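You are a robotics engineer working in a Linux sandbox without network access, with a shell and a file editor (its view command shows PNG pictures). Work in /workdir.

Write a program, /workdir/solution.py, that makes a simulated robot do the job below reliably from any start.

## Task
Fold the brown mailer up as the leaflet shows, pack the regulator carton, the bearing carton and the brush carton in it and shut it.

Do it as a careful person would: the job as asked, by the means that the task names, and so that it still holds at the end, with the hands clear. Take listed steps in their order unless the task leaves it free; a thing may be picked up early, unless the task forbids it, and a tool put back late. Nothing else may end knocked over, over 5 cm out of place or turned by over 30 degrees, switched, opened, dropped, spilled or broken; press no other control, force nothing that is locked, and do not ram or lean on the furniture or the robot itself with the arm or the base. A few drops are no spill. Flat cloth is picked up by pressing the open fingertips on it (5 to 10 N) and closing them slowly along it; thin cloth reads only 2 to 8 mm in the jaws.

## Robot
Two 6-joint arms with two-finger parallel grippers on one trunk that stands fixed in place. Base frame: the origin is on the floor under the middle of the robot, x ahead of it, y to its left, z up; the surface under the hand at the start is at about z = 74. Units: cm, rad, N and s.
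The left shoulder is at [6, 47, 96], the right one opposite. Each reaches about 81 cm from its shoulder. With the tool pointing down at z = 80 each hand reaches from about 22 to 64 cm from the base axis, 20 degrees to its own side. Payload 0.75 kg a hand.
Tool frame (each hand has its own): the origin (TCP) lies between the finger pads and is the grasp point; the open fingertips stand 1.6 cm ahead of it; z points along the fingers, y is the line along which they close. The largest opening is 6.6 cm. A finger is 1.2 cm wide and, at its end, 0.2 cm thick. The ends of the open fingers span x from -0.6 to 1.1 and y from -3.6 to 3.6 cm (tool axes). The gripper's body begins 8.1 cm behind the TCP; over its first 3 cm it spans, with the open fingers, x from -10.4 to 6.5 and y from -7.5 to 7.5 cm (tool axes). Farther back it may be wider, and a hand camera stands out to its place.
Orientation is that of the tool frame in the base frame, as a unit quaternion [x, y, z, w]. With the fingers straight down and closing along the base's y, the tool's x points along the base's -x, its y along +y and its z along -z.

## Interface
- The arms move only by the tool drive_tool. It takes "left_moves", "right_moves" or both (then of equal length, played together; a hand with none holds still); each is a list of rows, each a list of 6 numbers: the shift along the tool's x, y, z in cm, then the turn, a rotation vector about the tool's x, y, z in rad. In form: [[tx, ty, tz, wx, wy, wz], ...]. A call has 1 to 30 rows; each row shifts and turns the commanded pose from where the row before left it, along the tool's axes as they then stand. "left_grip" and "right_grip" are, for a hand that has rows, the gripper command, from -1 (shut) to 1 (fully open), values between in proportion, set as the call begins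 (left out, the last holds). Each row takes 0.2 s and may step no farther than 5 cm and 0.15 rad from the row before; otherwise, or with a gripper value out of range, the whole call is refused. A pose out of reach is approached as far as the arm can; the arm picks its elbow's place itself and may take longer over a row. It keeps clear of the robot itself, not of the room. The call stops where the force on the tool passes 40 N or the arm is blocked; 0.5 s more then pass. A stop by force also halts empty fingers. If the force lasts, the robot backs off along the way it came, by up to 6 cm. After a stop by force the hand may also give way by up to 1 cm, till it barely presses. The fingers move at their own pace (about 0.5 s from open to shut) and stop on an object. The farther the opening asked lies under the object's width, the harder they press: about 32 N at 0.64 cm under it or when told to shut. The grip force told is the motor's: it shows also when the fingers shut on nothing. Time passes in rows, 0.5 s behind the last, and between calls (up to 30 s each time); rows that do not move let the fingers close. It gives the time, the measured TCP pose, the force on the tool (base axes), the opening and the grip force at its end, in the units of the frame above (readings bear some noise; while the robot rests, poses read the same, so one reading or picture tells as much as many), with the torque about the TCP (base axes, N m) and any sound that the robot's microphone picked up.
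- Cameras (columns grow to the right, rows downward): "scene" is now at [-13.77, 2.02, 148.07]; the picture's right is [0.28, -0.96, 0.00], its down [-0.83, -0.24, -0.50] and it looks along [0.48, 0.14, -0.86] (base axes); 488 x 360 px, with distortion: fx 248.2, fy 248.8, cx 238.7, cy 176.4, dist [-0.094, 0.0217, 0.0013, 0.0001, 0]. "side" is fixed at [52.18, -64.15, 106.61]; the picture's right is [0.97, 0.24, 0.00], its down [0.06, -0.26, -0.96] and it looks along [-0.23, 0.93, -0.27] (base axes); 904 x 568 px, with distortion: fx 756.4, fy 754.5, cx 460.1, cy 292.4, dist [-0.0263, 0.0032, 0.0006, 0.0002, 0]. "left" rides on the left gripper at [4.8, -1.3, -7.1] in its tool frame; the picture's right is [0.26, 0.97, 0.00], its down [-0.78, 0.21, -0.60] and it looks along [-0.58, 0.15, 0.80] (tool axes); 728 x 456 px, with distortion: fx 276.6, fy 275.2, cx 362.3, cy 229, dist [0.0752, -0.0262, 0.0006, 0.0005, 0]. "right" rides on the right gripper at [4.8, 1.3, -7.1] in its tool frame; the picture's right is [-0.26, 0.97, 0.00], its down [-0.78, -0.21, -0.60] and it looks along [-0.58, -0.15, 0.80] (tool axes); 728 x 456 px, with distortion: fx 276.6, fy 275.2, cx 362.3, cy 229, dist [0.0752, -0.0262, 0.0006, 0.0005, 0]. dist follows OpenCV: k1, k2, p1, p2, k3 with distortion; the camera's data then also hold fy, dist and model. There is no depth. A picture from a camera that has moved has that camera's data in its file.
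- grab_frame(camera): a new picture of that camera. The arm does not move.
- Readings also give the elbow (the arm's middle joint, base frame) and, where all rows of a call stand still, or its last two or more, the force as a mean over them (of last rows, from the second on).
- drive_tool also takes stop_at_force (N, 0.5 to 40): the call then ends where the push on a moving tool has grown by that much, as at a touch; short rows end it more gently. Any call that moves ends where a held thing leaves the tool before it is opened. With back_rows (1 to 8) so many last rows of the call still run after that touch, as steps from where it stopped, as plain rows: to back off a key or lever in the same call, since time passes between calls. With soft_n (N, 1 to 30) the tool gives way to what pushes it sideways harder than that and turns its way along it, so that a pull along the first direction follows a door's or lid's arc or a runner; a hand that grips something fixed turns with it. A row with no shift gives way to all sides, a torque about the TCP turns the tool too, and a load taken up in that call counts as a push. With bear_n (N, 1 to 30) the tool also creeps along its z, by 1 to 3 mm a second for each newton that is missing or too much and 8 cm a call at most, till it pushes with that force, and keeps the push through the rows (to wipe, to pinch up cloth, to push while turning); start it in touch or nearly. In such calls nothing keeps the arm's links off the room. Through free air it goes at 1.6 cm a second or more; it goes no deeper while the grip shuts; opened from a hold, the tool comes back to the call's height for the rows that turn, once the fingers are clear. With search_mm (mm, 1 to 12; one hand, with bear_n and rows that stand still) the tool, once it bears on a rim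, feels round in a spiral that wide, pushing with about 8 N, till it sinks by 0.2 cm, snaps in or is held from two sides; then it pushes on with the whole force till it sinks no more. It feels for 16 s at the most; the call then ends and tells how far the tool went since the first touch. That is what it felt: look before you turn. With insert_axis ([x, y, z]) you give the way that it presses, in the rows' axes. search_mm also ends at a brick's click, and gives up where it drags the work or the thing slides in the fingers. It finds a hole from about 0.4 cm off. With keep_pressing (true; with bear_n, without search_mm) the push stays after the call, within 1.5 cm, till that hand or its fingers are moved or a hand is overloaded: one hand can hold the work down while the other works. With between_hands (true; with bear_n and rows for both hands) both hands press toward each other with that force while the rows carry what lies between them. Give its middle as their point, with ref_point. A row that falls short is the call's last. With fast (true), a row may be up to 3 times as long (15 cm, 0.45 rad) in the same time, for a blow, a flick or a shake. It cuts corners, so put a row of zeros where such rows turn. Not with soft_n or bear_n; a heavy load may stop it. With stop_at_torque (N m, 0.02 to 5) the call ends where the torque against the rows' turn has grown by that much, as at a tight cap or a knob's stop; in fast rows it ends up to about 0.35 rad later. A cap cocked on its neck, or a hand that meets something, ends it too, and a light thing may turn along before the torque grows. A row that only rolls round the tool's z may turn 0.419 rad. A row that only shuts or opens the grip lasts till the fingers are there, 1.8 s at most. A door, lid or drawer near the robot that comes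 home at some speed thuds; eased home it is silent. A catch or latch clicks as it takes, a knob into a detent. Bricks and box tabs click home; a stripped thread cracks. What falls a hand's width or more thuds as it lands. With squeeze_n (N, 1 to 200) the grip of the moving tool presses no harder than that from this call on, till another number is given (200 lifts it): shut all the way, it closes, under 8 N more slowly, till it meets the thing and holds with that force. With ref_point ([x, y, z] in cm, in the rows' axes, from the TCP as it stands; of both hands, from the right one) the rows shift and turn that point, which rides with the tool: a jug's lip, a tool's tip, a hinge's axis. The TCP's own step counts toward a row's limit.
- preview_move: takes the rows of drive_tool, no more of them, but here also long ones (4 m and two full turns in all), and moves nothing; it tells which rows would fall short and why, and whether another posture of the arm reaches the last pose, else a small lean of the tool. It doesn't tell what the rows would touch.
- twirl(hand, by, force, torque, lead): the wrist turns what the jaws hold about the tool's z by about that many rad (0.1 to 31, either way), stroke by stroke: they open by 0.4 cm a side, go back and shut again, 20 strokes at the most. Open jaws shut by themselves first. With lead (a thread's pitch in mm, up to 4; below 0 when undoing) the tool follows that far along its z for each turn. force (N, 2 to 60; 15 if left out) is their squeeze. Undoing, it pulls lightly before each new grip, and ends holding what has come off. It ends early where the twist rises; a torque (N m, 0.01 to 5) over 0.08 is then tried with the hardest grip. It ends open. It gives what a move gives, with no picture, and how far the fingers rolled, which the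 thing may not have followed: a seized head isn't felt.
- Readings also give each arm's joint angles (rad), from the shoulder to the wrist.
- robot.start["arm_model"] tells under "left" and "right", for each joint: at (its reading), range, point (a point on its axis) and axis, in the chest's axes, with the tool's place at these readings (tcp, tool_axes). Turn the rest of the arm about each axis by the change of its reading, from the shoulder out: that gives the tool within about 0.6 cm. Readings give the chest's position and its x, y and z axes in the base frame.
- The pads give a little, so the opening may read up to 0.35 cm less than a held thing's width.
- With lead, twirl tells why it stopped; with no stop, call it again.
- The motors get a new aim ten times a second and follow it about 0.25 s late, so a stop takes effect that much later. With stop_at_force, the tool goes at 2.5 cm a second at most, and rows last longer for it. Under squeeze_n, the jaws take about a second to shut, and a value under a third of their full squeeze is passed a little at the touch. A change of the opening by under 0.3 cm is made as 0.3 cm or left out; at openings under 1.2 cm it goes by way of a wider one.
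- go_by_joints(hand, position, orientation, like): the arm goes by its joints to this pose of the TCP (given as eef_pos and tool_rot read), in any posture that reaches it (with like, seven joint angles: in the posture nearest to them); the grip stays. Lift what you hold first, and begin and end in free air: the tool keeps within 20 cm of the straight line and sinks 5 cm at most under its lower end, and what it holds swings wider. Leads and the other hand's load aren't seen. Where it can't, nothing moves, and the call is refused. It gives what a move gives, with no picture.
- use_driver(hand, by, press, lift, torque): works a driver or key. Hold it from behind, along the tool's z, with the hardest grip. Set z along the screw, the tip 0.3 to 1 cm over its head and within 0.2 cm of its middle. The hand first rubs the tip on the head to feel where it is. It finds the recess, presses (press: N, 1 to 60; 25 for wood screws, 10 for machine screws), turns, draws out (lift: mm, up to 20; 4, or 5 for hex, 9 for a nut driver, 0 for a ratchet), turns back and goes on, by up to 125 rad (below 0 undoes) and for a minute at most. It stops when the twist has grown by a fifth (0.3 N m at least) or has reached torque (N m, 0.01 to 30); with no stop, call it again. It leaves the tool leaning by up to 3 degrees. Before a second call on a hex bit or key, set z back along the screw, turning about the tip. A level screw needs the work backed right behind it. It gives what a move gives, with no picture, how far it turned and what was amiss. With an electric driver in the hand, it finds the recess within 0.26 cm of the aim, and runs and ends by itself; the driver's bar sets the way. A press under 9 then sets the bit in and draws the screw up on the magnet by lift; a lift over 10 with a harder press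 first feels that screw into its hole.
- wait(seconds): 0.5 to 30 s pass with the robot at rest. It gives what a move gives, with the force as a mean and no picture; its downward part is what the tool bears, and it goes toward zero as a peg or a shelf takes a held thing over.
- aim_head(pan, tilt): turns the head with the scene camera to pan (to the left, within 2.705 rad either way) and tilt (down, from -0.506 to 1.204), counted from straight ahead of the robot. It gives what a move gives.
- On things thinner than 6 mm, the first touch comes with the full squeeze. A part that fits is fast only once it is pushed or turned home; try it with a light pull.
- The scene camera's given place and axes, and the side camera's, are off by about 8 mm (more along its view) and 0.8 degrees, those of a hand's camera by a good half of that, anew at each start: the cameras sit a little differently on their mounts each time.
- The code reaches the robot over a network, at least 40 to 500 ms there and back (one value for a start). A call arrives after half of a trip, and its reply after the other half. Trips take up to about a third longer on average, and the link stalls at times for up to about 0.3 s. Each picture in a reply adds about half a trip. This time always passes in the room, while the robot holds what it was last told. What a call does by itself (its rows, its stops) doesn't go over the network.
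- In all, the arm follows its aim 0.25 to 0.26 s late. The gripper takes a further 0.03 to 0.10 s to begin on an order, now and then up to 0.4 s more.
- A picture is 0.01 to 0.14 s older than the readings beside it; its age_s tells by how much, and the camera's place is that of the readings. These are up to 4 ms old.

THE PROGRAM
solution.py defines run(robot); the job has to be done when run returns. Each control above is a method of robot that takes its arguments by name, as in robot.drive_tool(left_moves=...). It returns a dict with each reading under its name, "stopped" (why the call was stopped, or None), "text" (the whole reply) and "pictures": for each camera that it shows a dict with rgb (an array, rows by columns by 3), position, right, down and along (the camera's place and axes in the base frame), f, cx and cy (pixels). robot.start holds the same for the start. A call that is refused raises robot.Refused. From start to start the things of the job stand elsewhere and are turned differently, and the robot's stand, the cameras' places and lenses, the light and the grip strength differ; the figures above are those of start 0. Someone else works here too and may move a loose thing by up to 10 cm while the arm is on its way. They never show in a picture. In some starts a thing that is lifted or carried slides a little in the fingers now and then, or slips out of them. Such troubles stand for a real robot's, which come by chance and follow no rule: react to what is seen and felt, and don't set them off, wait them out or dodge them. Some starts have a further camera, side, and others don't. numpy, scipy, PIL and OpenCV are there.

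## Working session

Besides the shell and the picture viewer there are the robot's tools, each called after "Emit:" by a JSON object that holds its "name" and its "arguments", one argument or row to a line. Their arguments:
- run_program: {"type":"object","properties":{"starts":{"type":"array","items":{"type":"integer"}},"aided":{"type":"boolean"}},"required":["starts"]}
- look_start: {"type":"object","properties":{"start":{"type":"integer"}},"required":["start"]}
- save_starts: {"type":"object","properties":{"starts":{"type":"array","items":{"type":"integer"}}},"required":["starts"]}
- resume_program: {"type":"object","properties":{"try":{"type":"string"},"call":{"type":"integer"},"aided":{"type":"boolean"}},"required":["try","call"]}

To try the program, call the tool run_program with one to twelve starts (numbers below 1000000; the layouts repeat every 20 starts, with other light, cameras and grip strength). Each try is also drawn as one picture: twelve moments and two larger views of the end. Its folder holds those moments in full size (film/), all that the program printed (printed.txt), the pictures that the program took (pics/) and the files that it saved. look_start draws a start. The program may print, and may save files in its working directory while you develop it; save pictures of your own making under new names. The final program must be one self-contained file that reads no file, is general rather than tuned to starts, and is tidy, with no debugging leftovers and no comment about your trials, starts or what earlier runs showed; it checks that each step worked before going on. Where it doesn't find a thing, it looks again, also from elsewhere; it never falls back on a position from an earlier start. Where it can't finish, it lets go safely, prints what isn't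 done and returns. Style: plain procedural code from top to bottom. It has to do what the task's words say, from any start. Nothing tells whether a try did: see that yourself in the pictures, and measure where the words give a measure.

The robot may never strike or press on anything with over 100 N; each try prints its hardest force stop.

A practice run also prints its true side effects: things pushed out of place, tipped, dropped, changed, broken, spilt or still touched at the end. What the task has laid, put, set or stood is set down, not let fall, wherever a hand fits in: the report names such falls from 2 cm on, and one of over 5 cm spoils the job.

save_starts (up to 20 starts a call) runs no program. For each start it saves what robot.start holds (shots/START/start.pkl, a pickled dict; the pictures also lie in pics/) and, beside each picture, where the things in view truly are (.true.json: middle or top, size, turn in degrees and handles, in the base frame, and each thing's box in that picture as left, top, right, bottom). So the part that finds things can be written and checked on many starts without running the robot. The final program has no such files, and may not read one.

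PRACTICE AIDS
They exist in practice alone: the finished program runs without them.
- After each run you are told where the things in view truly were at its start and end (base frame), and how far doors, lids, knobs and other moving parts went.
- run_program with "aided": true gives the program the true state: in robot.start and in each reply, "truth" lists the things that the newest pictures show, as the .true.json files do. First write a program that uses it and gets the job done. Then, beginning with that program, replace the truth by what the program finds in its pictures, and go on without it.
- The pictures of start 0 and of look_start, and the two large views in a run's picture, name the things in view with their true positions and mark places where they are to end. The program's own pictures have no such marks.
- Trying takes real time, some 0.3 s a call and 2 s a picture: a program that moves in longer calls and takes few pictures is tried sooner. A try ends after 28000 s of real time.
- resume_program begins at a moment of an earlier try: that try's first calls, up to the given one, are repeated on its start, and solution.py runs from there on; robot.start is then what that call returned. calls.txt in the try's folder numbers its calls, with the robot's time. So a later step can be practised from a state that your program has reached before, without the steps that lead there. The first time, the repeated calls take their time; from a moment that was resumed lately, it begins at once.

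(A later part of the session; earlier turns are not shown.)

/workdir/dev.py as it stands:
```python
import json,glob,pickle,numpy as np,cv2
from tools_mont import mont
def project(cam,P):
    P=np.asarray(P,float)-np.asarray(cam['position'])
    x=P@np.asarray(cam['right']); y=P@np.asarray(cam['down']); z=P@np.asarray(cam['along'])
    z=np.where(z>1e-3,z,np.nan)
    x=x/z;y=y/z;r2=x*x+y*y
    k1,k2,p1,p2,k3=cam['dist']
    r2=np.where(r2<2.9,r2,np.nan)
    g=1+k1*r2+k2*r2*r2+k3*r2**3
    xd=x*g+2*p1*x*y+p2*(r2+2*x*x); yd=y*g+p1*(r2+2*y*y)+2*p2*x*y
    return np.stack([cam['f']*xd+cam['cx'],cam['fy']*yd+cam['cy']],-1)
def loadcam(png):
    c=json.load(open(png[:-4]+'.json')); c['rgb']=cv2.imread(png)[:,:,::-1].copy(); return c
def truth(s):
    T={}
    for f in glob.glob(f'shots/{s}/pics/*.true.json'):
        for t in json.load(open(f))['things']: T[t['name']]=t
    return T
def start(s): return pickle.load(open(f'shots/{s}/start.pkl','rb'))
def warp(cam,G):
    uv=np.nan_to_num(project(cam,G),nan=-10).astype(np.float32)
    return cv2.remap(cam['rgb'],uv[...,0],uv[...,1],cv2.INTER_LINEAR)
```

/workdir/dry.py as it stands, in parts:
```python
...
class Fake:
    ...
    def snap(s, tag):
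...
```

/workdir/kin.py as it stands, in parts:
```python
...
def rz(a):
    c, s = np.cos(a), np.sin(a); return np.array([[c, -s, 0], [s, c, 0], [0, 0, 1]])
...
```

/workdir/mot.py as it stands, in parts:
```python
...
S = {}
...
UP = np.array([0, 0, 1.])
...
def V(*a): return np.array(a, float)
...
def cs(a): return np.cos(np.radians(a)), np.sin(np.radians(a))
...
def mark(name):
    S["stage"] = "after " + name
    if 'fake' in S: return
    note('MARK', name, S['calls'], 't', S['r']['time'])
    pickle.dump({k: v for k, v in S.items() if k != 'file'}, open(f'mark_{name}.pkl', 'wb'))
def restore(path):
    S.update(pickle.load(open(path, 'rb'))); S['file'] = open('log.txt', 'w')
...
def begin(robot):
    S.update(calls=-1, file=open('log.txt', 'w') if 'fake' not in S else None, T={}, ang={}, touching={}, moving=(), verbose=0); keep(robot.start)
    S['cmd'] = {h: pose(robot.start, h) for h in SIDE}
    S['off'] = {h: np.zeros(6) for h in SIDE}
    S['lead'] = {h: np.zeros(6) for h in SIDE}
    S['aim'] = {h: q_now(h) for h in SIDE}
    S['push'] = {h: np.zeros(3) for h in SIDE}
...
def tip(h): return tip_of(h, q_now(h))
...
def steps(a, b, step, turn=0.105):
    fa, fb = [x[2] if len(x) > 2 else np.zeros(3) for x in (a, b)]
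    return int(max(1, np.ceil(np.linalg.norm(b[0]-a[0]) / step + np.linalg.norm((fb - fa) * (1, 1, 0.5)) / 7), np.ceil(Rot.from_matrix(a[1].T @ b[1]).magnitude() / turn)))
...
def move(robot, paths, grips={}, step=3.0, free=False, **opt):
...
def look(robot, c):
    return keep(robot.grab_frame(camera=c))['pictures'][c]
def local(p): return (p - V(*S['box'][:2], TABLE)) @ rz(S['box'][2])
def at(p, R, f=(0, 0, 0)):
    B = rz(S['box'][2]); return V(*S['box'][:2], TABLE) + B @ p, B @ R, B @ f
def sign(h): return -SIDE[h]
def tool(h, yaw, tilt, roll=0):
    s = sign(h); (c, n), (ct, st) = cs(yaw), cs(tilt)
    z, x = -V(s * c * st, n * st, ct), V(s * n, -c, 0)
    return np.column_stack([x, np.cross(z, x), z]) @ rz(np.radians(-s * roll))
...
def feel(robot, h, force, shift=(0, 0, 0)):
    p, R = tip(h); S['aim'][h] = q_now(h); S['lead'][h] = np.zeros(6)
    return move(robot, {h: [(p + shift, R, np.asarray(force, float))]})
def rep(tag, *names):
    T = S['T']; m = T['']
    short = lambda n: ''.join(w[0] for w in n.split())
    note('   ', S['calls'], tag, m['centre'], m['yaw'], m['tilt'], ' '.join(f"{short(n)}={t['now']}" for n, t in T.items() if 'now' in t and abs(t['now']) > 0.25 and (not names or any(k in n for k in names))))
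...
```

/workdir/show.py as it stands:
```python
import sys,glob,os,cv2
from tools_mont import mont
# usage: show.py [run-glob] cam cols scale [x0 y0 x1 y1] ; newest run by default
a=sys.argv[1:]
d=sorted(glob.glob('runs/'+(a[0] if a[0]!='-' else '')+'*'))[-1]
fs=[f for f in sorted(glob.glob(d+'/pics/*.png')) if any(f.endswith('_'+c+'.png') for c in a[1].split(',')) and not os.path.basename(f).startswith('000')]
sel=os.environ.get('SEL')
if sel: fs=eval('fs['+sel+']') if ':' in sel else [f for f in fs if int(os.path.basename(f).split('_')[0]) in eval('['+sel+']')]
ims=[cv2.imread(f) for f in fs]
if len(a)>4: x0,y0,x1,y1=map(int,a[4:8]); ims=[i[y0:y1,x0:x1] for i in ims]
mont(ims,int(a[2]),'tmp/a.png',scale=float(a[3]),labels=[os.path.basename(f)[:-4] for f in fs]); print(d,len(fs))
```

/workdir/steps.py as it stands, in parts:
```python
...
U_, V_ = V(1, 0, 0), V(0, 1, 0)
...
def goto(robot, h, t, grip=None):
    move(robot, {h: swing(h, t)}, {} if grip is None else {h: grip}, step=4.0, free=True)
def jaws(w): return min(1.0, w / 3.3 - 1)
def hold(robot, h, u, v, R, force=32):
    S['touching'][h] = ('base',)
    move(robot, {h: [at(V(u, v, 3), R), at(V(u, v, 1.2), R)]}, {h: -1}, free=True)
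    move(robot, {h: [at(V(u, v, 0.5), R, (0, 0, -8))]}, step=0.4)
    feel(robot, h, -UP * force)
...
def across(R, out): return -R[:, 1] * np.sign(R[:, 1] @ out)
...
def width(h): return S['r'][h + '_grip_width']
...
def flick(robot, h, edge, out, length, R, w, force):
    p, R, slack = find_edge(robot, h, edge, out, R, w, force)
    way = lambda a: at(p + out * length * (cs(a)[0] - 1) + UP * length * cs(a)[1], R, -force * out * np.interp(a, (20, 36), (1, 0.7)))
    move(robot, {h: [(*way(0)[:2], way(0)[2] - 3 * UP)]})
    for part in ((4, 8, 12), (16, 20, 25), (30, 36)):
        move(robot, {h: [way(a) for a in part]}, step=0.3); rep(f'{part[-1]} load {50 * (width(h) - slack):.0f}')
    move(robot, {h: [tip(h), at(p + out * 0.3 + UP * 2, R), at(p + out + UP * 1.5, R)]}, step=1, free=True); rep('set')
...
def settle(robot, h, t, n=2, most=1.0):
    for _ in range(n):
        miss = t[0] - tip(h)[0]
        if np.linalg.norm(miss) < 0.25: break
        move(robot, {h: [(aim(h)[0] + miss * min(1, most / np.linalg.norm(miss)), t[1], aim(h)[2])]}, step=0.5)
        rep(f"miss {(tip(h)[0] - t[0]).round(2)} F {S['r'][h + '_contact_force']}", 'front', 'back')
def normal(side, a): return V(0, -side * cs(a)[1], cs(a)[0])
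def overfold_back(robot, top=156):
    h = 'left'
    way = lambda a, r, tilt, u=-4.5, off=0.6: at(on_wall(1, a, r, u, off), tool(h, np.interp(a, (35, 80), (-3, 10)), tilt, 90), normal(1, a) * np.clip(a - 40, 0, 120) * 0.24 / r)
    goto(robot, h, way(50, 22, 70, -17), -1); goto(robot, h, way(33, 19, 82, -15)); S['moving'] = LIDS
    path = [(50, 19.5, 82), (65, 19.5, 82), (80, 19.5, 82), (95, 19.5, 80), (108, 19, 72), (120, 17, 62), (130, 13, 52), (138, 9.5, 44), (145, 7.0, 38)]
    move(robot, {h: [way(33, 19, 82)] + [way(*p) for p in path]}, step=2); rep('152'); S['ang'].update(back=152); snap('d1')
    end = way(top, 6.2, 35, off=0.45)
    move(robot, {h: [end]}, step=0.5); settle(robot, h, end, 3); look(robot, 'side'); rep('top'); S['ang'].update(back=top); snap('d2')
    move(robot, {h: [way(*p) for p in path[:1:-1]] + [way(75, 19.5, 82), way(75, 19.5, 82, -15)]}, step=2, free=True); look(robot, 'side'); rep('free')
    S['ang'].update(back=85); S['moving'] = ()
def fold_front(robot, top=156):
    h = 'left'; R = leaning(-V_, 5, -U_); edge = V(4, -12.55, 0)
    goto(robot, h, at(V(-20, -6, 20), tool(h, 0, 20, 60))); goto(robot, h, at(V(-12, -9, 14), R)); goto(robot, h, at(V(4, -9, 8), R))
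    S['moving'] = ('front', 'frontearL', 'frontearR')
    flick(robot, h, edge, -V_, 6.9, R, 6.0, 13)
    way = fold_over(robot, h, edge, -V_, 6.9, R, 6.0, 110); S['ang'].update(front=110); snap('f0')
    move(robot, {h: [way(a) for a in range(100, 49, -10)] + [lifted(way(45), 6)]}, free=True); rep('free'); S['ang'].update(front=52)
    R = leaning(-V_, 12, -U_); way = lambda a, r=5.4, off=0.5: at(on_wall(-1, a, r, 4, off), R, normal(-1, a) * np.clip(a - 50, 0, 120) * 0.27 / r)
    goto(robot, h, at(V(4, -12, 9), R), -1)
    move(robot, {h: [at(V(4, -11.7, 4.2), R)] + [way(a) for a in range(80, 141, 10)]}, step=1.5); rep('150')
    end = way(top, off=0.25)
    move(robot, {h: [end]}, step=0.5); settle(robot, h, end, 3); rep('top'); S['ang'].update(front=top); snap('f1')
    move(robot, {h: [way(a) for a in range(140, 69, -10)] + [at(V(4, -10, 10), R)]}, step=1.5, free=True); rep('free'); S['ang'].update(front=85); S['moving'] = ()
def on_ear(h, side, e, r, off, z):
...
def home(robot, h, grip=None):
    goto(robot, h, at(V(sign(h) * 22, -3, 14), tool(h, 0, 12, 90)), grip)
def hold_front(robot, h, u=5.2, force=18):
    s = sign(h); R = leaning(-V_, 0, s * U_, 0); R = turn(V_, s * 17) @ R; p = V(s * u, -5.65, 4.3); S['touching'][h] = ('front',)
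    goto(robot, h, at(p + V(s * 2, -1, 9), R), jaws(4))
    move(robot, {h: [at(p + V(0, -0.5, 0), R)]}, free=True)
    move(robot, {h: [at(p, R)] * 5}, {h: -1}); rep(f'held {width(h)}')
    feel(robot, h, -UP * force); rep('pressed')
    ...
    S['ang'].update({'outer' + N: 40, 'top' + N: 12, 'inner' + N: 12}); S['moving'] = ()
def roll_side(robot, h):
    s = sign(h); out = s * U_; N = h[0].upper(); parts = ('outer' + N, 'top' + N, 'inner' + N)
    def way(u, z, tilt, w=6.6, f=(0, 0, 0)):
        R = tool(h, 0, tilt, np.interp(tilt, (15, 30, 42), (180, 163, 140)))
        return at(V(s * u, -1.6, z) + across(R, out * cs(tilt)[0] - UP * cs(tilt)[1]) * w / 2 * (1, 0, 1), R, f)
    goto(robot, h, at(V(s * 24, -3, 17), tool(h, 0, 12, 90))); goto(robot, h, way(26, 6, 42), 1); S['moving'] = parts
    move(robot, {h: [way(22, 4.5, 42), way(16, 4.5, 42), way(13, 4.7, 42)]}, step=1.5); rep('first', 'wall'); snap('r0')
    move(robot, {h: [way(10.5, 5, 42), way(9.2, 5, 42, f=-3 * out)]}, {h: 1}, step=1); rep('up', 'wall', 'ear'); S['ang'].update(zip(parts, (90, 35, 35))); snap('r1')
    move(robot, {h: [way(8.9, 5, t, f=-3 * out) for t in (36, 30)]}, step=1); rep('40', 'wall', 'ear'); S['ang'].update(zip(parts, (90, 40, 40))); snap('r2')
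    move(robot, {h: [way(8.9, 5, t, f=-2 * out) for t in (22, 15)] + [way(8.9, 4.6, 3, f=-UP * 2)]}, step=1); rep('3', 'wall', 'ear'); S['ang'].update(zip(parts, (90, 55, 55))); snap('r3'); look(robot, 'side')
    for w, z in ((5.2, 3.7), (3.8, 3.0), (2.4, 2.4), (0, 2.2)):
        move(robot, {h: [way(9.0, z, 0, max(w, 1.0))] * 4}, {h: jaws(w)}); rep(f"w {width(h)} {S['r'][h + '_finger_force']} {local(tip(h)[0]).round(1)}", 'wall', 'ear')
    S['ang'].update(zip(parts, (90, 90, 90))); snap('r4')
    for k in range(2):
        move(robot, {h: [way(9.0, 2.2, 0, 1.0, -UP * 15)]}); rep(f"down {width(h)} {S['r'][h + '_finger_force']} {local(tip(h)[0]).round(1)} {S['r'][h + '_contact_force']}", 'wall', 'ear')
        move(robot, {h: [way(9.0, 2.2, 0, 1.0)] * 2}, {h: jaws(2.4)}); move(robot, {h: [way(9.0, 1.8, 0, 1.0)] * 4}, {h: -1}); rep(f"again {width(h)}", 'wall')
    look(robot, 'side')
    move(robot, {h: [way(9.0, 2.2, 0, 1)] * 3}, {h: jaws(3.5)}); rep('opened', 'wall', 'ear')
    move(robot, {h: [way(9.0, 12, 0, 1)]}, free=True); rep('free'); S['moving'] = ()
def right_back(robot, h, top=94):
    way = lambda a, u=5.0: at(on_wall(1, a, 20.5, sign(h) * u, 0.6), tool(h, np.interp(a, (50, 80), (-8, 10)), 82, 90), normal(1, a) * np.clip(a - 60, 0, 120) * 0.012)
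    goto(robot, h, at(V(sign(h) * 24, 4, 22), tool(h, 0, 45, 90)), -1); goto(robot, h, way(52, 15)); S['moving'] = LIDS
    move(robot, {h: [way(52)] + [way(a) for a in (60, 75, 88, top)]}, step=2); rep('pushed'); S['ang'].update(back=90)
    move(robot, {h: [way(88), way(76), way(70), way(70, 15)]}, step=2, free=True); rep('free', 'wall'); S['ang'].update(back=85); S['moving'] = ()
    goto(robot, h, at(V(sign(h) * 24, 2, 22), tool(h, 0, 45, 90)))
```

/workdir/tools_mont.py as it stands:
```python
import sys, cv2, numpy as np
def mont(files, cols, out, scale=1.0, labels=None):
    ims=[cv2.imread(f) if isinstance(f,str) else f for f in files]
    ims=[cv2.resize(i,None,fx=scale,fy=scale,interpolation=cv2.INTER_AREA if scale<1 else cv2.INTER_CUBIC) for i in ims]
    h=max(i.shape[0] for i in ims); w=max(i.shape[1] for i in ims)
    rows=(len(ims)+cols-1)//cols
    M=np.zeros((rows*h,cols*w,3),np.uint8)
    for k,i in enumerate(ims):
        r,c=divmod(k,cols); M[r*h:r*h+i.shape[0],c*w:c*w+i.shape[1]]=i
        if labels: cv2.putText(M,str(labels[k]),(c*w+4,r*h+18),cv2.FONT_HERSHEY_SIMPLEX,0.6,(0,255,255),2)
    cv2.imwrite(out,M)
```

```bash
cd /workdir; grep -h -E "miss|top|152|150" runs/021_start10/log.txt runs/022_start10/log.txt | cut -c1-220; cat dry.py
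```

```text
    52 152 [38.2, 6.4, 74.1] -88.0 0 bw=139.6 rfe=1.4 rbe=-6.2 lbe=-5.9 rwt=1.6 llw=19.7 l=1.4 tf=1.2 rlw=-1.0
    55 top [38.2, 6.4, 74.1] -88.0 0 bw=143.7 rfe=1.4 rbe=-13.9 lbe=-13.9 rwt=1.6 llw=19.7 l=1.4 tf=1.2 rlw=-1.0
    76 150 [38.6, 6.3, 74.1] -90.0 0 fw=135.8 bw=76.8 rfe=-1.2 rbe=-2.7 lfe=-0.7 lbe=-2.8 rwt=1.6 llw=19.8 l=1.3 tf=0.7 rlw=-1.0
    78 top [38.6, 6.3, 74.1] -90.0 0 fw=147.2 bw=76.8 rfe=-20.1 rbe=-2.7 lfe=-20.0 lbe=-2.8 rwt=1.6 llw=19.8 l=1.2 tf=0.7 rlw=-1.0
    52 152 [38.2, 6.4, 74.1] -88.0 0 bw=140.3 rfe=1.4 rbe=-6.3 lbe=-5.9 rwt=1.4 llw=19.6 l=1.6 tf=1.2 rlw=-0.8
    54 miss [1.47 0.19 0.73] F [10.5, -3.6, 14.9] [38.2, 6.4, 74.1] -88.0 0 bw=145.8 rfe=1.4 rbe=-19.3 lbe=-19.3
    55 miss [1.36 0.24 0.64] F [14.9, -4.0, 11.9] [38.2, 6.4, 74.1] -88.0 0 bw=147.3 rfe=1.4 rbe=-23.7 lbe=-23.7
    56 miss [1.15 0.36 0.57] F [15.3, -3.0, 12.6] [38.2, 6.4, 74.1] -88.0 0 bw=149.2 rfe=1.4 rbe=-28.5 lbe=-28.5
    57 top [38.2, 6.4, 74.1] -88.0 0 bw=149.2 rfe=1.4 rbe=-28.7 lbe=-28.7 rwt=1.6 llw=19.6 l=1.5 tf=1.2 rlw=-0.8
    78 150 [38.3, 6.4, 74.1] -89.0 0 fw=133.8 bw=83.5 rfe=-0.7 rbe=-11.3 lbe=-11.3 rwt=1.6 llw=19.7 l=1.4 tf=0.6 rlw=-0.7
    80 miss [ 0.04 -0.28  0.91] F [-8.0, 6.7, 27.4] [38.3, 6.3, 74.1] -89.0 0 fw=146.8 bw=83.5 rfe=-18.8 rbe=-11.3 lfe=-18.7 lbe=-11.3
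    81 miss [ 0.23 -0.26  0.62] F [-8.2, 8.5, 27.8] [38.3, 6.3, 74.1] -89.0 0 fw=150.1 bw=83.5 rfe=-27.9 rbe=-11.3 lfe=-27.8 lbe=-11.3
    82 miss [ 0.37 -0.24  0.33] F [-8.8, 7.5, 29.1] [38.3, 6.3, 74.1] -89.0 0 fw=153.4 bw=83.5 rfe=-38.1 rbe=-11.3 lfe=-38.1 lbe=-11.3
    82 top [38.3, 6.3, 74.1] -89.0 0 fw=153.4 bw=83.5 rfe=-38.1 rbe=-11.3 lfe=-38.1 lbe=-11.3 rwt=1.6 llw=19.7 l=1.4 tf=0.6 rlw=-0.7
    93 miss [-0.05  0.08 -0.34] F [2.0, -0.7, -3.3] [38.3, 6.3, 74.1] -89.0 0 fw=84.5 bw=70.2 rfe=-18.5 rbe=-11.3 lfe=-18.5 lbe=138.1
    94 miss [-0.1   0.03  0.01] F [0.2, -1.5, -3.6] [38.3, 6.3, 74.1] -89.0 0 fw=84.5 bw=70.2 rfe=-18.5 rbe=-11.3 lfe=-18.5 lbe=137.4
    116 miss [ 0.2  -0.08 -0.17] F [0.0, -1.1, 2.1] [38.4, 6.3, 74.2] -89.0 0 fw=84.6 bw=67.3 rfe=-18.4 rbe=136.9 lfe=-2.7 lbe=74.5
    117 miss [-0.06 -0.07 -0.37] F [2.6, 2.2, -2.3] [38.4, 6.3, 74.2] -89.0 0 fw=84.6 bw=67.3 rfe=-18.4 rbe=135.8 lfe=-2.7 lbe=74.5
123 r aim [ 5.6 -4.6  4. ] err [ 4.19  2.13 -0.26] F [-3.  2.  5.] w 5.35 stopped in row 5 (left hand): the force on the tool passed its limit at 44 N (the readings are from after the 
import numpy as np, cv2, sys, importlib
from kin import *
from geo import *
import mot
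from mot import S
from dev import start, truth
def hexa(a, b, n=0.7):
    # a,b = (x0,x1,y0,y1,z) two end rectangles; surface samples
    out = []
    for t in np.linspace(0, 1, max(2, int(abs(a[4]-b[4])/n)+2)):
        x0, x1, y0, y1, z = np.array(a)*(1-t)+np.array(b)*t
        X, Y = np.meshgrid(np.linspace(x0, x1, max(2, int(abs(x1-x0)/n)+2)), np.linspace(y0, y1, max(2, int(abs(y1-y0)/n)+2)))
        k = np.ones(X.shape, bool)
        if 0 < t < 1: k[1:-1, 1:-1] = False
        out.append(np.c_[X[k], Y[k], np.full(k.sum(), z)])
    return np.vstack(out)
FING = np.vstack([hexa((-.6, .6, 0, .2, 1.6), (-2.6, 3.0, 0.1, 2.5, -3.7), .5), hexa((-2.6, 3.0, .1, 2.5, -3.7), (-2.6, 3.0, .1, 2.5, -8), .8)])
BODY = np.vstack([hexa((-3.5, 3.5, -7.5, 7.5, -8), (-3.5, 3.5, -7.5, 7.5, -10.5)), hexa((3.5, 6.5, -2.8, 2.8, -8), (3.5, 6.5, -2.8, 2.8, -10)),
    hexa((-12, -4, -2.7, 2.7, -9.3), (-12, -4, -2.7, 2.7, -14)), hexa((-3, 3, -3, 3, -10.5), (-3, 3, -3, 3, -22), 1.2)])
def cloud(p, R, w):
    F = np.vstack([FING+[0, w/2, 0], (FING+[0, w/2, 0])*[1, -1, 1]])
    return F@R.T+p, BODY@R.T+p
def pdist(P, name, ang):
    R, t = fold(name, ang); Q = (P-t)@R; V = np.array(PANELS[name][3], float); A = V; B = np.roll(V, -1, 0); D = B-A
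    d = Q[:, None, :2]-A; k = np.clip((d*D).sum(-1)/((D*D).sum(-1)+1e-9), 0, 1)
    e = np.linalg.norm(d-k[..., None]*D, axis=-1).min(1)
    cr = ((A[:, 1] > Q[:, None, 1]) != (B[:, 1] > Q[:, None, 1])) & (d[..., 0] < D[:, 0]*d[..., 1]/np.where(D[:, 1] == 0, 1e-9, D[:, 1]))
    e[cr.sum(1) % 2 == 1] = 0
    return np.hypot(e, Q[:, 2]-0.15).min()-0.15
class Fake:
    class Refused(Exception): pass
    def __init__(s, n):
        s.start = start(n); s.q = {h: joints(s.start, h) for h in SIDE}; s.cmd = {h: pose(s.start, h) for h in SIDE}; s.w = {h: 6.6 for h in SIDE}; s.t = 0; s.shots = []; s.truth = list(truth(n).values()); s.start['truth'] = s.truth
    def reply(s):
        r = dict(time=s.t, stopped=None, text='', truth=s.truth, pictures={})
        for h in SIDE:
            q = S['aim'][h]-S['off'][h]; p, R = fk(h, q)
            r.update({h+'_eef_pos': p, h+'_tool_rot': Rot.from_matrix(R).as_quat(), h+'_joint angles': np.insert(q, 2, 0), h+'_grip_width': s.w[h], h+'_contact_force': -S['push'][h], h+'_finger_force': 0.0})
        return r
    def drive_tool(s, **a):
        n = max(len(a.get(h+'_moves', [])) for h in SIDE); s.t += 0.2*n+0.7; worst = {}
        for h in SIDE:
            if h+'_grip' in a: s.w[h] = 3.3*(a[h+'_grip']+1)
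            for m in a.get(h+'_moves', []):
                if np.linalg.norm(m[:3]) > 5 or np.linalg.norm(m[3:]) > 0.15: print('   !!! ROW TOO LONG', h, m)
        from scipy.spatial import cKDTree
        rows = S['rows']; c = S['box']; B = rz(c[2]); C = np.array([c[0], c[1], 74.])
        for i in range(n):
            cl = {}
            for h in SIDE:
                q = rows[h][i] if h in rows else S['aim'][h]
                cl[h] = cloud(*fk(h, q), s.w[h])
                if h not in rows: continue
                e, w, _, _ = fk(h, q, True); worst[h[0]+':reach'] = min(worst.get(h[0]+':reach', 99), 60.6-np.linalg.norm(w-shoulder(h)))
                worst[h[0]+':q5'] = min(worst.get(h[0]+':q5', 99), abs(q[4])*5)
                A = np.vstack(cl[h])
                worst[h[0]+':beam'] = min(worst.get(h[0]+':beam', 99), np.hypot(np.maximum(A[:, 0]-17.7, 0), np.maximum(A[:, 2]-83.3, 0)).min())
                worst[h[0]+':table'] = min(worst.get(h[0]+':table', 99), cl[h][1][:, 2].min()-76)
                if i % 2 == 0 or i == n-1:
                  for part, P in zip('fb', cl[h]):
                    P = (P-C)@B
                    for name in PANELS:
                        if name in S['touching'].get(h, ()) and part == 'f' or corners(name, S['ang'])[:, 2].max() < 0.5 or name in S['moving']: continue
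                        k = h[0]+part+':'+name; worst[k] = min(worst.get(k, 99), pdist(P, name, S['ang']))
            worst['hands'] = min(worst.get('hands', 99), cKDTree(np.vstack(cl['left'])).query(np.vstack(cl['right']), distance_upper_bound=5)[0].min())
        bad = {k: round(float(v), 1) for k, v in worst.items() if v < 1.0}
        if bad: print('   call', S['calls']+1, S.get('stage'), bad)
        return s.reply()
    def wait(s, seconds): return s.reply()
    def grab_frame(s, camera):
        r = s.reply(); r['pictures'] = {camera: None}; return r
    def check(s, tag):
        c = S['box']; B = rz(c[2]); C = np.array([c[0], c[1], 74.]); out = {}
        for h in SIDE:
            for part, P in zip('fb', cloud(*fk(h, S['aim'][h]), s.w[h])):
                for name in PANELS:
                    if corners(name, S['ang'])[:, 2].max() > 0.5:
                        d = pdist((P-C)@B, name, S['ang'])
                        if d < 1: out[h[0]+part+':'+name] = round(float(d), 1)
        print('   snap', tag, out)
    def snap(s, tag):
        c = S['box']; B = rz(c[2]); C = np.array([c[0], c[1], 74.]); k = 7; ims = []
        for ax in (np.array([[1, 0, 0], [0, -1, 0]]), np.array([[1, 0, 0], [0, 0, -1]]), np.array([[0, 1, 0], [0, 0, -1]])):
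            top = ax[1, 1] != 0; im = np.full((330, 420 if ax[0, 0] else 330, 3), 255, np.uint8)
            px = lambda P: ((P@ax.T)*k+[im.shape[1]/2, 200 if top else 310]).round().astype(np.int32)
            beam = (np.array([[17.7, y, z] for y, z in ((-40, 77), (50, 77), (50, 83.3), (-40, 83.3))])-C)@B
            cv2.polylines(im, [px(beam)], True, (160, 160, 160))
            for h, col in (('left', (255, 120, 0)), ('right', (0, 150, 0))):
                for x, y in px((np.vstack(cloud(*fk(h, S['aim'][h]), s.w[h]))-C)@B): cv2.circle(im, (int(x), int(y)), 0, col)
            for name in PANELS: cv2.polylines(im, [px(corners(name, S['ang']))], True, (0, 0, 200))
            ims.append(im)
        im = np.hstack(ims); cv2.putText(im, tag, (5, 15), 0, 0.5, (0, 0, 0)); s.shots.append(im)
if __name__ == '__main__':
    r = Fake(int(sys.argv[1])); S['fake'] = r; r.want = sys.argv[2:]
    import solution
    try: solution.run(r)
    except ValueError as e:
        import traceback; print([(f.name, f.lineno) for f in traceback.extract_tb(e.__traceback__)][1:-2], e)
    finally:
        print('time', round(r.t), 'calls', S['calls'])
        if r.shots: cv2.imwrite('tmp/d.png', np.vstack(r.shots))
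```

```bash
cd /workdir; cat > solution.py <<'E'
import sys; sys.path.insert(0,'/workdir')
from steps import *
def run(robot):
    begin(robot)
    if 'fake' in S:
        S['box']=V(38.5,6.4,np.radians(-90)); S['ang']=dict(front=85,back=85,frontearL=85,frontearR=85,backearL=80,backearR=80,outerR=38,topR=17,innerR=17); home(robot,'right'); home(robot,'left'); hold_front(robot,'left')
    else: restore('/workdir/runs/032_start10/mark_rb.pkl')
    h='right'; s=1; out=U_
    def way(u, z, tilt, w=6.6, f=(0, 0, 0)):
        R = tool(h, 0, tilt, np.interp(tilt, (15, 30, 42), (180, 163, 140)))
        return at(V(s * u, -1.6, z) + across(R, out * cs(tilt)[0] - UP * cs(tilt)[1]) * w / 2 * (1, 0, 1), R, f)
    goto(robot, h, at(V(s * 24, -3, 17), tool(h, 0, 12, 90))); goto(robot, h, way(26, 6, 42), 1)
    move(robot, {h: [way(22, 4.5, 42), way(16, 4.5, 42), way(13, 4.7, 42)]}, step=1.5); rep('first', 'wall','ear')
    for u in (12,11,10.3,9.7,9.2):
        move(robot, {h: [way(u, 5, 42)]}); rep(f'{u} {local(tip(h)[0]).round(2)}', 'wall','ear')
    look(robot,'side'); look(robot,'scene'); look(robot,'right'); S['ang'].update(outerR=90,topR=35,innerR=35); snap('r1')
    move(robot, {h: [way(9.2, 5, 42, f=-3*out)]}); rep(f'{u} {local(tip(h)[0]).round(2)}', 'wall','ear')
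E
python dry.py 10 r1 2>&1 | tail -3
```

```text
   snap r1 {'lf:front': -0.1, 'lf:frontearL': 0.4, 'rf:frontearR': 0.1, 'rf:outerR': -0.1, 'rf:topR': 0.8, 'rf:innerR': -0.1, 'rb:wingR': 1.0}
   call 19 None {'rf:frontearR': 0.1, 'rf:outerR': -0.1, 'rf:topR': 0.8, 'rf:innerR': -0.1, 'rb:wingR': 1.0}
time 36 calls 19
```

Emit:
{"name": "resume_program", "arguments": {
  "try": "runs/032_start10",
  "call": 170,
  "aided": true
}}

```text
start 10: the program ran to its end; ended at 379 s after 12 calls; force stops 0; side effects: mailer front is still touched; mailer right inner is still touched; picture: runs/033_start10/film.png
truly, at the start (base frame, cm): brown mailer middle [35.5, 1.3, 74.1], turned -93.0 degrees; regulator carton middle [36.8, -30.8, 75.0], turned 1.0 degrees; brown mailer inside top [35.9, 1.3, 74.3], turned -93.0 degrees; bearing carton middle [62.8, -21.8, 74.8], turned 87.0 degrees; brush carton middle [48.1, -28.0, 74.8], turned 67.0 degrees; brown mailer front wall middle [26.4, 1.7, 74.1], turned to -0.0 degrees (shut 90.0, open 0.0); brown mailer back wall middle [44.6, 0.9, 74.1], turned to -0.0 degrees (shut 90.0, open 0.0); brown mailer right outer wall middle [34.9, -10.9, 74.1], turned to -0.0 degrees (shut 90.0, open 0.0); brown mailer left outer wall middle [36.0, 13.6, 74.1], turned to -0.0 degrees (shut 90.0, open 0.0); large heat sink middle [39.2, -43.3, 75.4], turned -84.0 degrees; brown mailer right front ear middle [26.0, -9.3, 74.1], turned to -0.0 degrees (shut 90.0, open 0.0); brown mailer right back ear middle [43.9, -10.1, 74.1], turned to 0.0 degrees (shut 90.0, open 0.0); brown mailer left front ear middle [27.0, 12.7, 74.1], turned to -0.0 degrees (shut 90.0, open 0.0); lead frame middle [49.9, -44.6, 74.4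], turned -98.0 degrees; brown mailer left back ear middle [44.9, 11.9, 74.1], turned to 0.0 degrees (shut 90.0, open 0.0); brown mailer right wall top middle [34.8, -14.7, 74.1], turned to 0.0 degrees (shut 90.0, open 0.0)
truly, at the end (base frame, cm): brown mailer middle [38.3, 6.6, 74.1], turned -89.0 degrees; regulator carton middle [36.8, -30.8, 75.0], turned 1.0 degrees; brown mailer inside top [38.7, 6.6, 74.3], turned -89.0 degrees; bearing carton middle [62.8, -21.8, 74.8], turned 87.0 degrees; brush carton middle [48.1, -28.0, 74.8], turned 67.0 degrees; brown mailer right wall top middle [38.5, -2.0, 81.3], turned to 36.6 degrees (shut 90.0, open 0.0); brown mailer right inner wall middle [38.4, 1.4, 82.7], turned to 33.4 degrees (shut 90.0, open 0.0); brown mailer left front ear middle [34.9, 15.2, 77.5], turned to 86.3 degrees (shut 90.0, open 0.0); brown mailer right outer wall middle [38.5, -2.2, 77.6], turned to 90.4 degrees (shut 90.0, open 0.0); brown mailer front wall middle [32.6, 6.5, 77.6], turned to 89.1 degrees (shut 90.0, open 0.0); brown mailer right back ear middle [42.3, -1.7, 77.9], turned to 91.1 degrees (shut 90.0, open 0.0); brown mailer right lid wing middle [46.5, -3.5, 86.3], turned to -0.1 degrees (shut 90.0, open 0.0); brown mailer left back ear middle [42.0, 15.6, 77.9], turned to 79.8 degrees (shut 90.0, open 0.0); brown mailer left outer wall middle [38.0, 18.9, 74.2], turned to 0.6 degrees (shut 90.0, open 0.0); brown mailer back wall middle [44.6, 6.8, 77.5], turned to 78.4 degrees (shut 90.0, open 0.0); brown mailer left wall top middle [37.9, 22.7, 74.2], turned to 1.1 degrees (shut 90.0, open 0.0)
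truly, parts that move: brown mailer front wall turns from 90 (shut) to 0 (open) degrees: -0 at the start, -0 to 90.7 on the way, 89.1 at the end; brown mailer back wall turns from 90 (shut) to 0 (open) degrees: -0 at the start, -0 to 88.2 on the way, 78.4 at the end; brown mailer right outer wall turns from 90 (shut) to 0 (open) degrees: -0 at the start, -0 to 90.4 on the way, 90.4 at the end; brown mailer left outer wall turns from 90 (shut) to 0 (open) degrees: -0 at the start, -0 to 0.6 on the way, 0.6 at the end; brown mailer right front ear turns from 90 (shut) to 0 (open) degrees: -0 at the start, -0 to 90.1 on the way, 90.1 at the end; brown mailer right back ear turns from 90 (shut) to 0 (open) degrees: 0 at the start, 0 to 91.1 on the way, 91.1 at the end; brown mailer left front ear turns from 90 (shut) to 0 (open) degrees: -0 at the start, -0 to 86.4 on the way, 86.3 at the end; brown mailer left back ear turns from 90 (shut) to 0 (open) degrees: 0 at the start, 0 to 79.8 on the way, 79.8 at the end
```

```bash
cd /workdir; cat runs/033_start10/log.txt; python - <<'E'
import cv2,glob,numpy as np
f=lambda c: cv2.imread(sorted(glob.glob('runs/033*/pics/*_'+c+'.png'))[-1])
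a=f('side')[100:420,250:620]; b=cv2.resize(f('scene')[40:200,160:345],None,fx=2,fy=2); c=cv2.resize(f('right'),(511,320))
d=cv2.imread('tmp/d.png'); top=np.hstack([a,b,c]); d=cv2.copyMakeBorder(d,0,0,0,top.shape[1]-d.shape[1],0)
cv2.imwrite('tmp/a.png',np.vstack([top,d]))
E
```

```text
    173 first [38.3, 6.6, 74.2] -89.0 0 fw=89.0 bw=84.7 row=79.1 low=0.6 rfe=88.6 rbe=86.6 lfe=86.3 lbe=79.8 rwt=21.2 lwt=1.1 riw=20.7
    174 12 [10.42 -1.23  6.7 ] [38.3, 6.6, 74.2] -89.0 0 fw=89.1 bw=84.7 row=84.6 low=0.6 rfe=89.0 rbe=88.1 lfe=86.3 lbe=79.8 rwt=21.0 lwt=1.1 riw=20.3
    175 11 [ 9.44 -1.23  6.83] [38.3, 6.6, 74.2] -89.0 0 fw=89.1 bw=84.7 row=90.3 low=0.6 rfe=89.9 rbe=89.9 lfe=86.3 lbe=79.8 rwt=21.0 lwt=1.1 riw=20.3
    176 10.3 [ 8.9  -1.08  6.77] [38.3, 6.6, 74.1] -89.0 0 fw=89.1 bw=84.7 row=90.4 low=0.6 rfe=90.1 rbe=90.4 lfe=86.3 lbe=79.8 rwt=29.9 lwt=1.1 riw=24.0
    177 9.7 [ 8.32 -0.81  6.87] [38.3, 6.6, 74.1] -89.0 0 fw=89.1 bw=78.4 row=90.4 low=0.6 rfe=90.1 rbe=90.8 lfe=86.3 lbe=79.8 rwt=34.1 lwt=1.1 riw=29.3
    178 9.2 [ 7.86 -0.7   6.84] [38.3, 6.6, 74.1] -89.0 0 fw=89.1 bw=78.4 row=90.4 low=0.6 rfe=90.1 rbe=91.0 lfe=86.3 lbe=79.8 rwt=36.0 lwt=1.1 riw=32.9
    182 9.2 [ 7.67 -0.75  6.87] [38.3, 6.6, 74.1] -89.0 0 fw=89.1 bw=78.4 row=90.4 low=0.6 rfe=90.1 rbe=91.1 lfe=86.3 lbe=79.8 rwt=36.6 lwt=1.1 riw=33.4
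```

View /workdir/tmp/a.png

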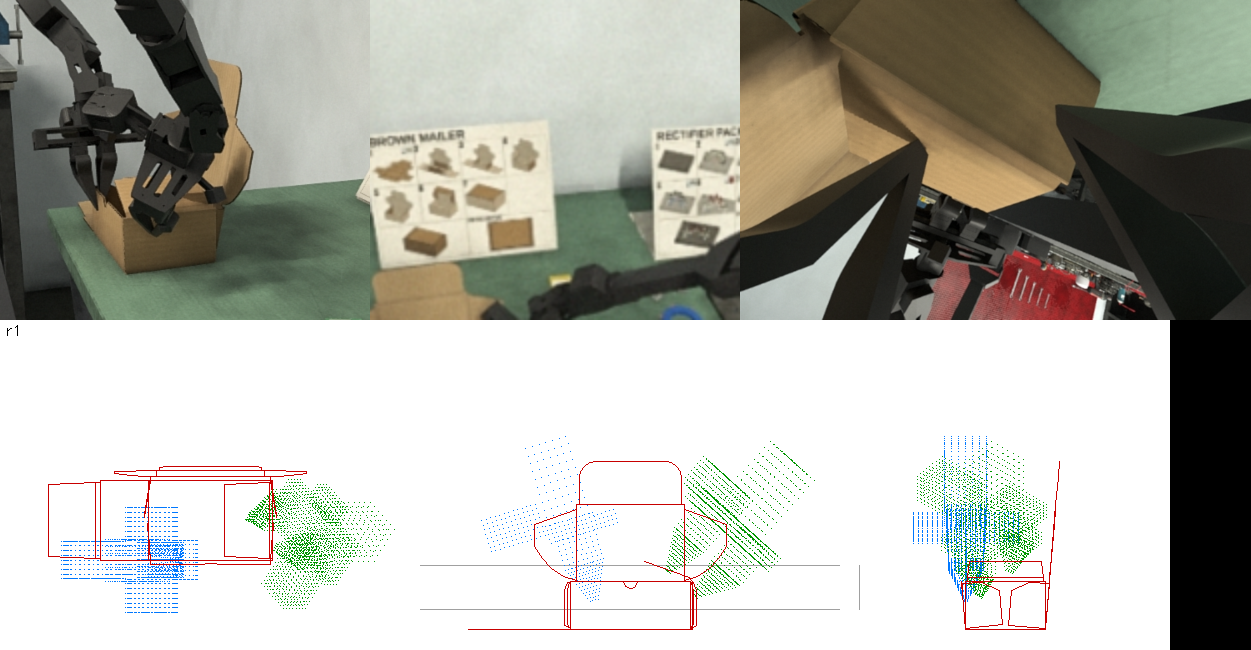

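```bash
cd /workdir; python - <<'E'
s=open('/workdir/steps.py').read()
a=s.index("def roll_side("); b=s.index("def right_back(")
s=s[:a]+'''def roll_side(robot, h):
    s = sign(h); out = s * U_; N = h[0].upper(); parts = ('outer' + N, 'top' + N, 'inner' + N)
    def way(u, z, tilt, w=6.6, f=(0, 0, 0)):
        R = tool(h, 0, tilt, 178)
        return at(V(s * u, -2.4, z) - across(R, out * cs(tilt)[0] - UP * cs(tilt)[1]) * w / 2, R, f)
    say = lambda t: rep(f"{t} w {width(h)} {S['r'][h + '_finger_force']} {local(tip(h)[0]).round(1)}", 'wall', 'ear')
    goto(robot, h, at(V(s * 24, -3, 17), tool(h, 0, 12, 90))); goto(robot, h, way(21, 11, 17), 1); S['moving'] = parts
    move(robot, {h: [way(19, 9.3, 17), way(14, 10.2, 17), way(10, 10.3, 17), way(6.5, 9.9, 17)]}, step=1.2); say('first'); S['ang'].update(zip(parts, (90, 21, 21))); snap('r0')
    move(robot, {h: [way(5.3, 9.5, 17), way(4.3, 8.7, 17), way(3.7, 7.6, 17)]}, step=0.6); say('flat'); S['ang'].update(zip(parts, (90, 45, 45))); snap('r1')
    for u, z, tilt, w in ((3.6, 5.8, 12, 5.7), (4.35, 3.9, 6, 4.7), (5.3, 2.9, 2, 3.7), (6.4, 2.3, 0, 2.6), (7.9, 2.0, 0, 1.0)):
        move(robot, {h: [way(u, z, tilt, w)] * 2}, {h: jaws(w) if w > 1 else -1}, step=0.7); say(w)
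    S['ang'].update(zip(parts, (90, 90, 90))); snap('r4')
    move(robot, {h: [way(7.9, 1.6, 0, 1.0, -UP * 15)] * 3}); say('down')
    look(robot, 'side')
    move(robot, {h: [way(7.9, 2.2, 0, 1)] * 3}, {h: jaws(3.5)}); say('opened')
    move(robot, {h: [way(7.9, 12, 0, 1)]}, free=True); rep('free'); S['moving'] = ()
'''+s[b:]
open('/workdir/steps.py','w').write(s)
s=open('/workdir/solution.py').read()
s=s[:s.index("    h='right'")]+"    roll_side(robot,'right'); look(robot,'side'); mark('s2')\n"
open('/workdir/solution.py','w').write(s)
E
python dry.py 10 2>&1 | tail -13
```

```text
   call 5 None {'lf:frontearL': 0.5}
   call 6 None {'lf:frontearL': 0.4}
   call 7 None {'lf:frontearL': 0.4}
   snap r0 {'lf:front': -0.1, 'lf:frontearL': 0.4, 'rf:innerR': -0.1}
   snap r1 {'lf:front': -0.1, 'lf:frontearL': 0.4, 'rf:innerR': -0.1}
   call 12 None {'rf:frontearR': 0.2}
   call 13 None {'rf:frontearR': -0.1}
   call 14 None {'rf:frontearR': -0.1}
   call 15 None {'rf:frontearR': -0.1}
   call 16 None {'rf:frontearR': -0.1, 'rf:backearR': 0.9}
   snap r4 {'lf:front': -0.1, 'lf:frontearL': 0.4, 'rf:frontearR': -0.1, 'rf:backearR': 0.9, 'rf:outerR': -0.1, 'rf:topR': 0.1, 'rf:innerR': -0.1}
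   call 17 None {'rf:frontearR': -0.1, 'rf:backearR': 0.7}
time 44 calls 21
```

Emit:
{"name": "resume_program", "arguments": {
  "try": "runs/032_start10",
  "call": 170,
  "aided": true
}}

```text
start 10: the program ran to its end; ended at 387 s after 14 calls; force stops 0; side effects: mailer front is still touched; picture: runs/034_start10/film.png
truly, at the start (base frame, cm): brown mailer middle [35.5, 1.3, 74.1], turned -93.0 degrees; regulator carton middle [36.8, -30.8, 75.0], turned 1.0 degrees; brown mailer inside top [35.9, 1.3, 74.3], turned -93.0 degrees; bearing carton middle [62.8, -21.8, 74.8], turned 87.0 degrees; brush carton middle [48.1, -28.0, 74.8], turned 67.0 degrees; brown mailer front wall middle [26.4, 1.7, 74.1], turned to -0.0 degrees (shut 90.0, open 0.0); brown mailer back wall middle [44.6, 0.9, 74.1], turned to -0.0 degrees (shut 90.0, open 0.0); brown mailer right outer wall middle [34.9, -10.9, 74.1], turned to -0.0 degrees (shut 90.0, open 0.0); brown mailer left outer wall middle [36.0, 13.6, 74.1], turned to -0.0 degrees (shut 90.0, open 0.0); large heat sink middle [39.2, -43.3, 75.4], turned -84.0 degrees; brown mailer right front ear middle [26.0, -9.3, 74.1], turned to -0.0 degrees (shut 90.0, open 0.0); brown mailer right back ear middle [43.9, -10.1, 74.1], turned to 0.0 degrees (shut 90.0, open 0.0); brown mailer left front ear middle [27.0, 12.7, 74.1], turned to -0.0 degrees (shut 90.0, open 0.0); lead frame middle [49.9, -44.6, 74.4], turned -98.0 degrees; brown mailer left back ear middle [44.9, 11.9, 74.1], turned to 0.0 degrees (shut 90.0, open 0.0); brown mailer right wall top middle [34.8, -14.7, 74.1], turned to 0.0 degrees (shut 90.0, open 0.0)
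truly, at the end (base frame, cm): brown mailer middle [38.2, 6.4, 74.2], turned -90.0 degrees; regulator carton middle [36.8, -30.8, 75.0], turned 1.0 degrees; brown mailer inside top [38.6, 6.4, 74.3], turned -90.0 degrees; bearing carton middle [62.8, -21.8, 74.8], turned 87.0 degrees; brush carton middle [48.1, -28.0, 74.8], turned 67.0 degrees; brown mailer left front ear middle [34.9, 15.1, 77.5], turned to 86.3 degrees (shut 90.0, open 0.0); brown mailer front wall middle [32.5, 6.4, 77.6], turned to 89.1 degrees (shut 90.0, open 0.0); brown mailer right inner wall middle [38.3, -3.8, 81.9], turned to 66.2 degrees (shut 90.0, open 0.0); brown mailer right wall top middle [38.3, -6.8, 79.9], turned to 34.9 degrees (shut 90.0, open 0.0); brown mailer right front ear middle [35.1, -2.3, 77.6], turned to 85.9 degrees (shut 90.0, open 0.0); brown mailer right lid wing middle [45.9, -3.7, 86.5], turned to -0.1 degrees (shut 90.0, open 0.0); brown mailer left back ear middle [41.8, 15.4, 77.8], turned to 79.8 degrees (shut 90.0, open 0.0); brown mailer left outer wall middle [38.1, 18.7, 74.2], turned to 0.5 degrees (shut 90.0, open 0.0); brown mailer right outer wall middle [38.3, -4.6, 76.9], turned to 50.8 degrees (shut 90.0, open 0.0); brown mailer lid middle [45.8, 6.5, 86.4], turned to 0.8 degrees (shut 90.0, open 0.0); brown mailer back wall middle [44.4, 6.5, 77.6], turned to 80.6 degrees (shut 90.0, open 0.0)
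truly, parts that move: brown mailer front wall turns from 90 (shut) to 0 (open) degrees: -0 at the start, -0 to 89.4 on the way, 89.1 at the end; brown mailer back wall turns from 90 (shut) to 0 (open) degrees: -0 at the start, -0 to 84.7 on the way, 80.6 at the end; brown mailer right outer wall turns from 90 (shut) to 0 (open) degrees: -0 at the start, -0 to 90.4 on the way, 50.8 at the end; brown mailer left outer wall turns from 90 (shut) to 0 (open) degrees: -0 at the start, -0 to 0.6 on the way, 0.5 at the end; brown mailer right front ear turns from 90 (shut) to 0 (open) degrees: -0 at the start, -0 to 90.1 on the way, 85.9 at the end; brown mailer right back ear turns from 90 (shut) to 0 (open) degrees: 0 at the start, 0 to 94 on the way, 79.1 at the end; brown mailer left front ear turns from 90 (shut) to 0 (open) degrees: -0 at the start, -0 to 86.4 on the way, 86.3 at the end; brown mailer left back ear turns from 90 (shut) to 0 (open) degrees: 0 at the start, 0 to 79.8 on the way, 79.8 at the end
```

```bash
cd /workdir; cat runs/034_start10/log.txt; python show.py - side 3 1.3 250 120 600 420
```

```text
    173 first w 6.58 0.1 [10.1 -2.1  9. ] [38.3, 6.6, 74.2] -89.0 0 fw=89.1 bw=84.7 row=82.9 low=0.6 rfe=88.9 rbe=87.6 lfe=86.3 lbe=79.8 rwt=26.2 lwt=1.1 riw=26.9
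    174 flat w 6.57 0.0 [ 7.2 -2.   6.7] [38.3, 6.6, 74.2] -89.0 0 fw=89.0 bw=78.5 row=90.4 low=0.6 rfe=90.1 rbe=91.8 lfe=86.3 lbe=79.8 rwt=44.9 lwt=1.1 riw=40.7
    175 5.7 w 5.67 0.2 [ 6.6 -2.   5.4] [38.3, 6.6, 74.2] -89.0 0 fw=89.0 bw=78.7 row=90.3 low=0.6 rfe=90.0 rbe=94.0 lfe=86.3 lbe=79.8 rwt=62.1 lwt=1.1 riw=43.7
    176 4.7 w 4.68 0.3 [ 6.8 -2.   4. ] [38.3, 6.6, 74.2] -89.0 0 fw=89.0 bw=78.9 row=88.0 low=0.6 rfe=89.3 rbe=89.4 lfe=86.3 lbe=79.8 rwt=69.6 lwt=1.1 riw=60.0
    177 3.7 w 3.7 0.6 [ 7.1 -2.1  3.2] [38.3, 6.6, 74.2] -89.0 0 fw=89.1 bw=79.1 row=89.2 low=0.6 rfe=89.5 rbe=91.2 lfe=86.3 lbe=79.8 rwt=65.8 lwt=1.1 riw=78.7
178 r aim [ 7.7  -2.45  2.3 ] err [-0.13  0.4   0.38] F [-3.  1.  3.] w 2.5 stopped in row 3 (right hand): the held thing left the tool; the commanded pose is now the measured one
    178 2.6 w 2.5 2.0 [ 7.6 -2.   2.7] [38.3, 6.6, 74.1] -89.0 0 fw=89.2 bw=79.4 row=89.4 low=0.6 rfe=89.5 rbe=90.1 lfe=86.3 lbe=79.8 rwt=61.8 lwt=1.1 riw=97.9
    179 1.0 w 0.82 26.0 [ 8.2 -1.9  2.5] [38.4, 6.7, 74.2] -89.0 0 fw=89.4 bw=79.8 row=90.2 low=0.6 rfe=89.7 rbe=90.0 lfe=86.3 lbe=79.8 rwt=62.1 lwt=1.1 riw=117.7
    180 down w 0.82 26.0 [ 8.2 -1.9  2.5] [38.4, 6.7, 74.2] -89.0 0 fw=89.4 bw=80.5 row=90.3 low=0.5 rfe=89.9 rbe=90.0 lfe=86.3 lbe=79.8 rwt=60.0 lwt=1.1 riw=119.6
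    182 opened w 3.54 0.2 [ 8.9 -2.9  1.3] [38.2, 6.5, 74.2] -89.0 0 fw=89.3 bw=80.7 row=90.0 low=0.5 rfe=89.9 rbe=89.5 lfe=86.3 lbe=79.8 rwt=54.5 lwt=1.1 riw=116.6
    183 free [38.2, 6.4, 74.2] -90.0 0 fw=89.1 bw=80.6 row=50.8 low=0.5 rfe=89.9 rbe=79.1 lfe=86.3 lbe=79.8 rwt=34.9 llw=19.9 l=0.8 tf=0.5 lwt=1.1 riw=66.2
MARK s2 184 t 387.2
runs/034_start10 2
```

```bash
cd /workdir
python - <<'E'
s=open('/workdir/steps.py').read()
s=s.replace("def overfold_back(","""def crease(robot, h, side, goal=164):
    for force in (14, 21, 27, 31, 31, 31, 31):
        p = local(tip(h)[0]); a = np.degrees(np.arctan2(p[2] - 0.35, side * p[1] - 5.65))
        if a > goal: break
        feel(robot, h, rz(S['box'][2]) @ normal(side, a) * force)
        rep(f"{force} {a:.0f} {local(tip(h)[0]).round(1)} F {S['r'][h + '_contact_force']}", 'front', 'back')
def overfold_back(""")
s=s.replace("""(138, 9.5, 44), (145, 7.0, 38)]""","""(136, 9.5, 40), (141, 6.8, 30)]""")
s=s.replace("""    end = way(top, 6.2, 35, off=0.45)
    move(robot, {h: [end]}, step=0.5); settle(robot, h, end, 3); look(robot, 'side'); rep('top'); S['ang'].update(back=top); snap('d2')
    move(robot, {h: [way(*p) for p in path[:1:-1]]""","""    move(robot, {h: [way(147, 6.5, 25, off=0.35)]}, step=0.5); crease(robot, h, 1); look(robot, 'side'); rep('top'); S['ang'].update(back=top); snap('d2')
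    move(robot, {h: [tip(h)] + [way(*p) for p in path[:1:-1]]""")
s=s.replace("way = lambda a, r=5.4, off=0.5:","way = lambda a, r=6.0, off=0.5:")
s=s.replace("""    end = way(top, off=0.25)
    move(robot, {h: [end]}, step=0.5); settle(robot, h, end, 3); rep('top'); S['ang'].update(front=top); snap('f1')
    move(robot, {h: [way(a) for""","""    move(robot, {h: [way(148, off=0.3)]}, step=0.5); crease(robot, h, -1); rep('top'); S['ang'].update(front=top); snap('f1')
    move(robot, {h: [tip(h)] + [way(a) for""")
s=s.replace("    flick(robot, h, edge, -V_, 6.9, R, 6.0, 13)\n","    flick(robot, h, edge, -V_, 6.9, R, 6.0, 13)\n")
open('/workdir/steps.py','w').write(s)
E
cat > solution.py <<'E'
import sys; sys.path.insert(0,'/workdir')
from steps import *
def run(robot):
    begin(robot)
    if 'fake' in S:
        S['box']=V(38.5,6.4,np.radians(-90)); S['ang']=dict(back=42); home(robot,'right'); home(robot,'left'); hold(robot,'right',14.8,0,tool('right',10,38))
    else: restore('/workdir/runs/021_start10/mark_c.pkl')
    overfold_back(robot); mark('d'); fold_front(robot); look(robot,'side'); mark('f')
E
python dry.py 10 2>&1 | tail -13
```

```text
   call 1 None {'hands': 0.8}
   snap d1 {'rf:backearR': 0.9}
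   snap d2 {'lf:back': 0.9, 'rf:backearR': 0.9}
   snap f0 {'lf:front': 0.1}
   snap f1 {'lf:front': 0.9}
time 97 calls 49
```

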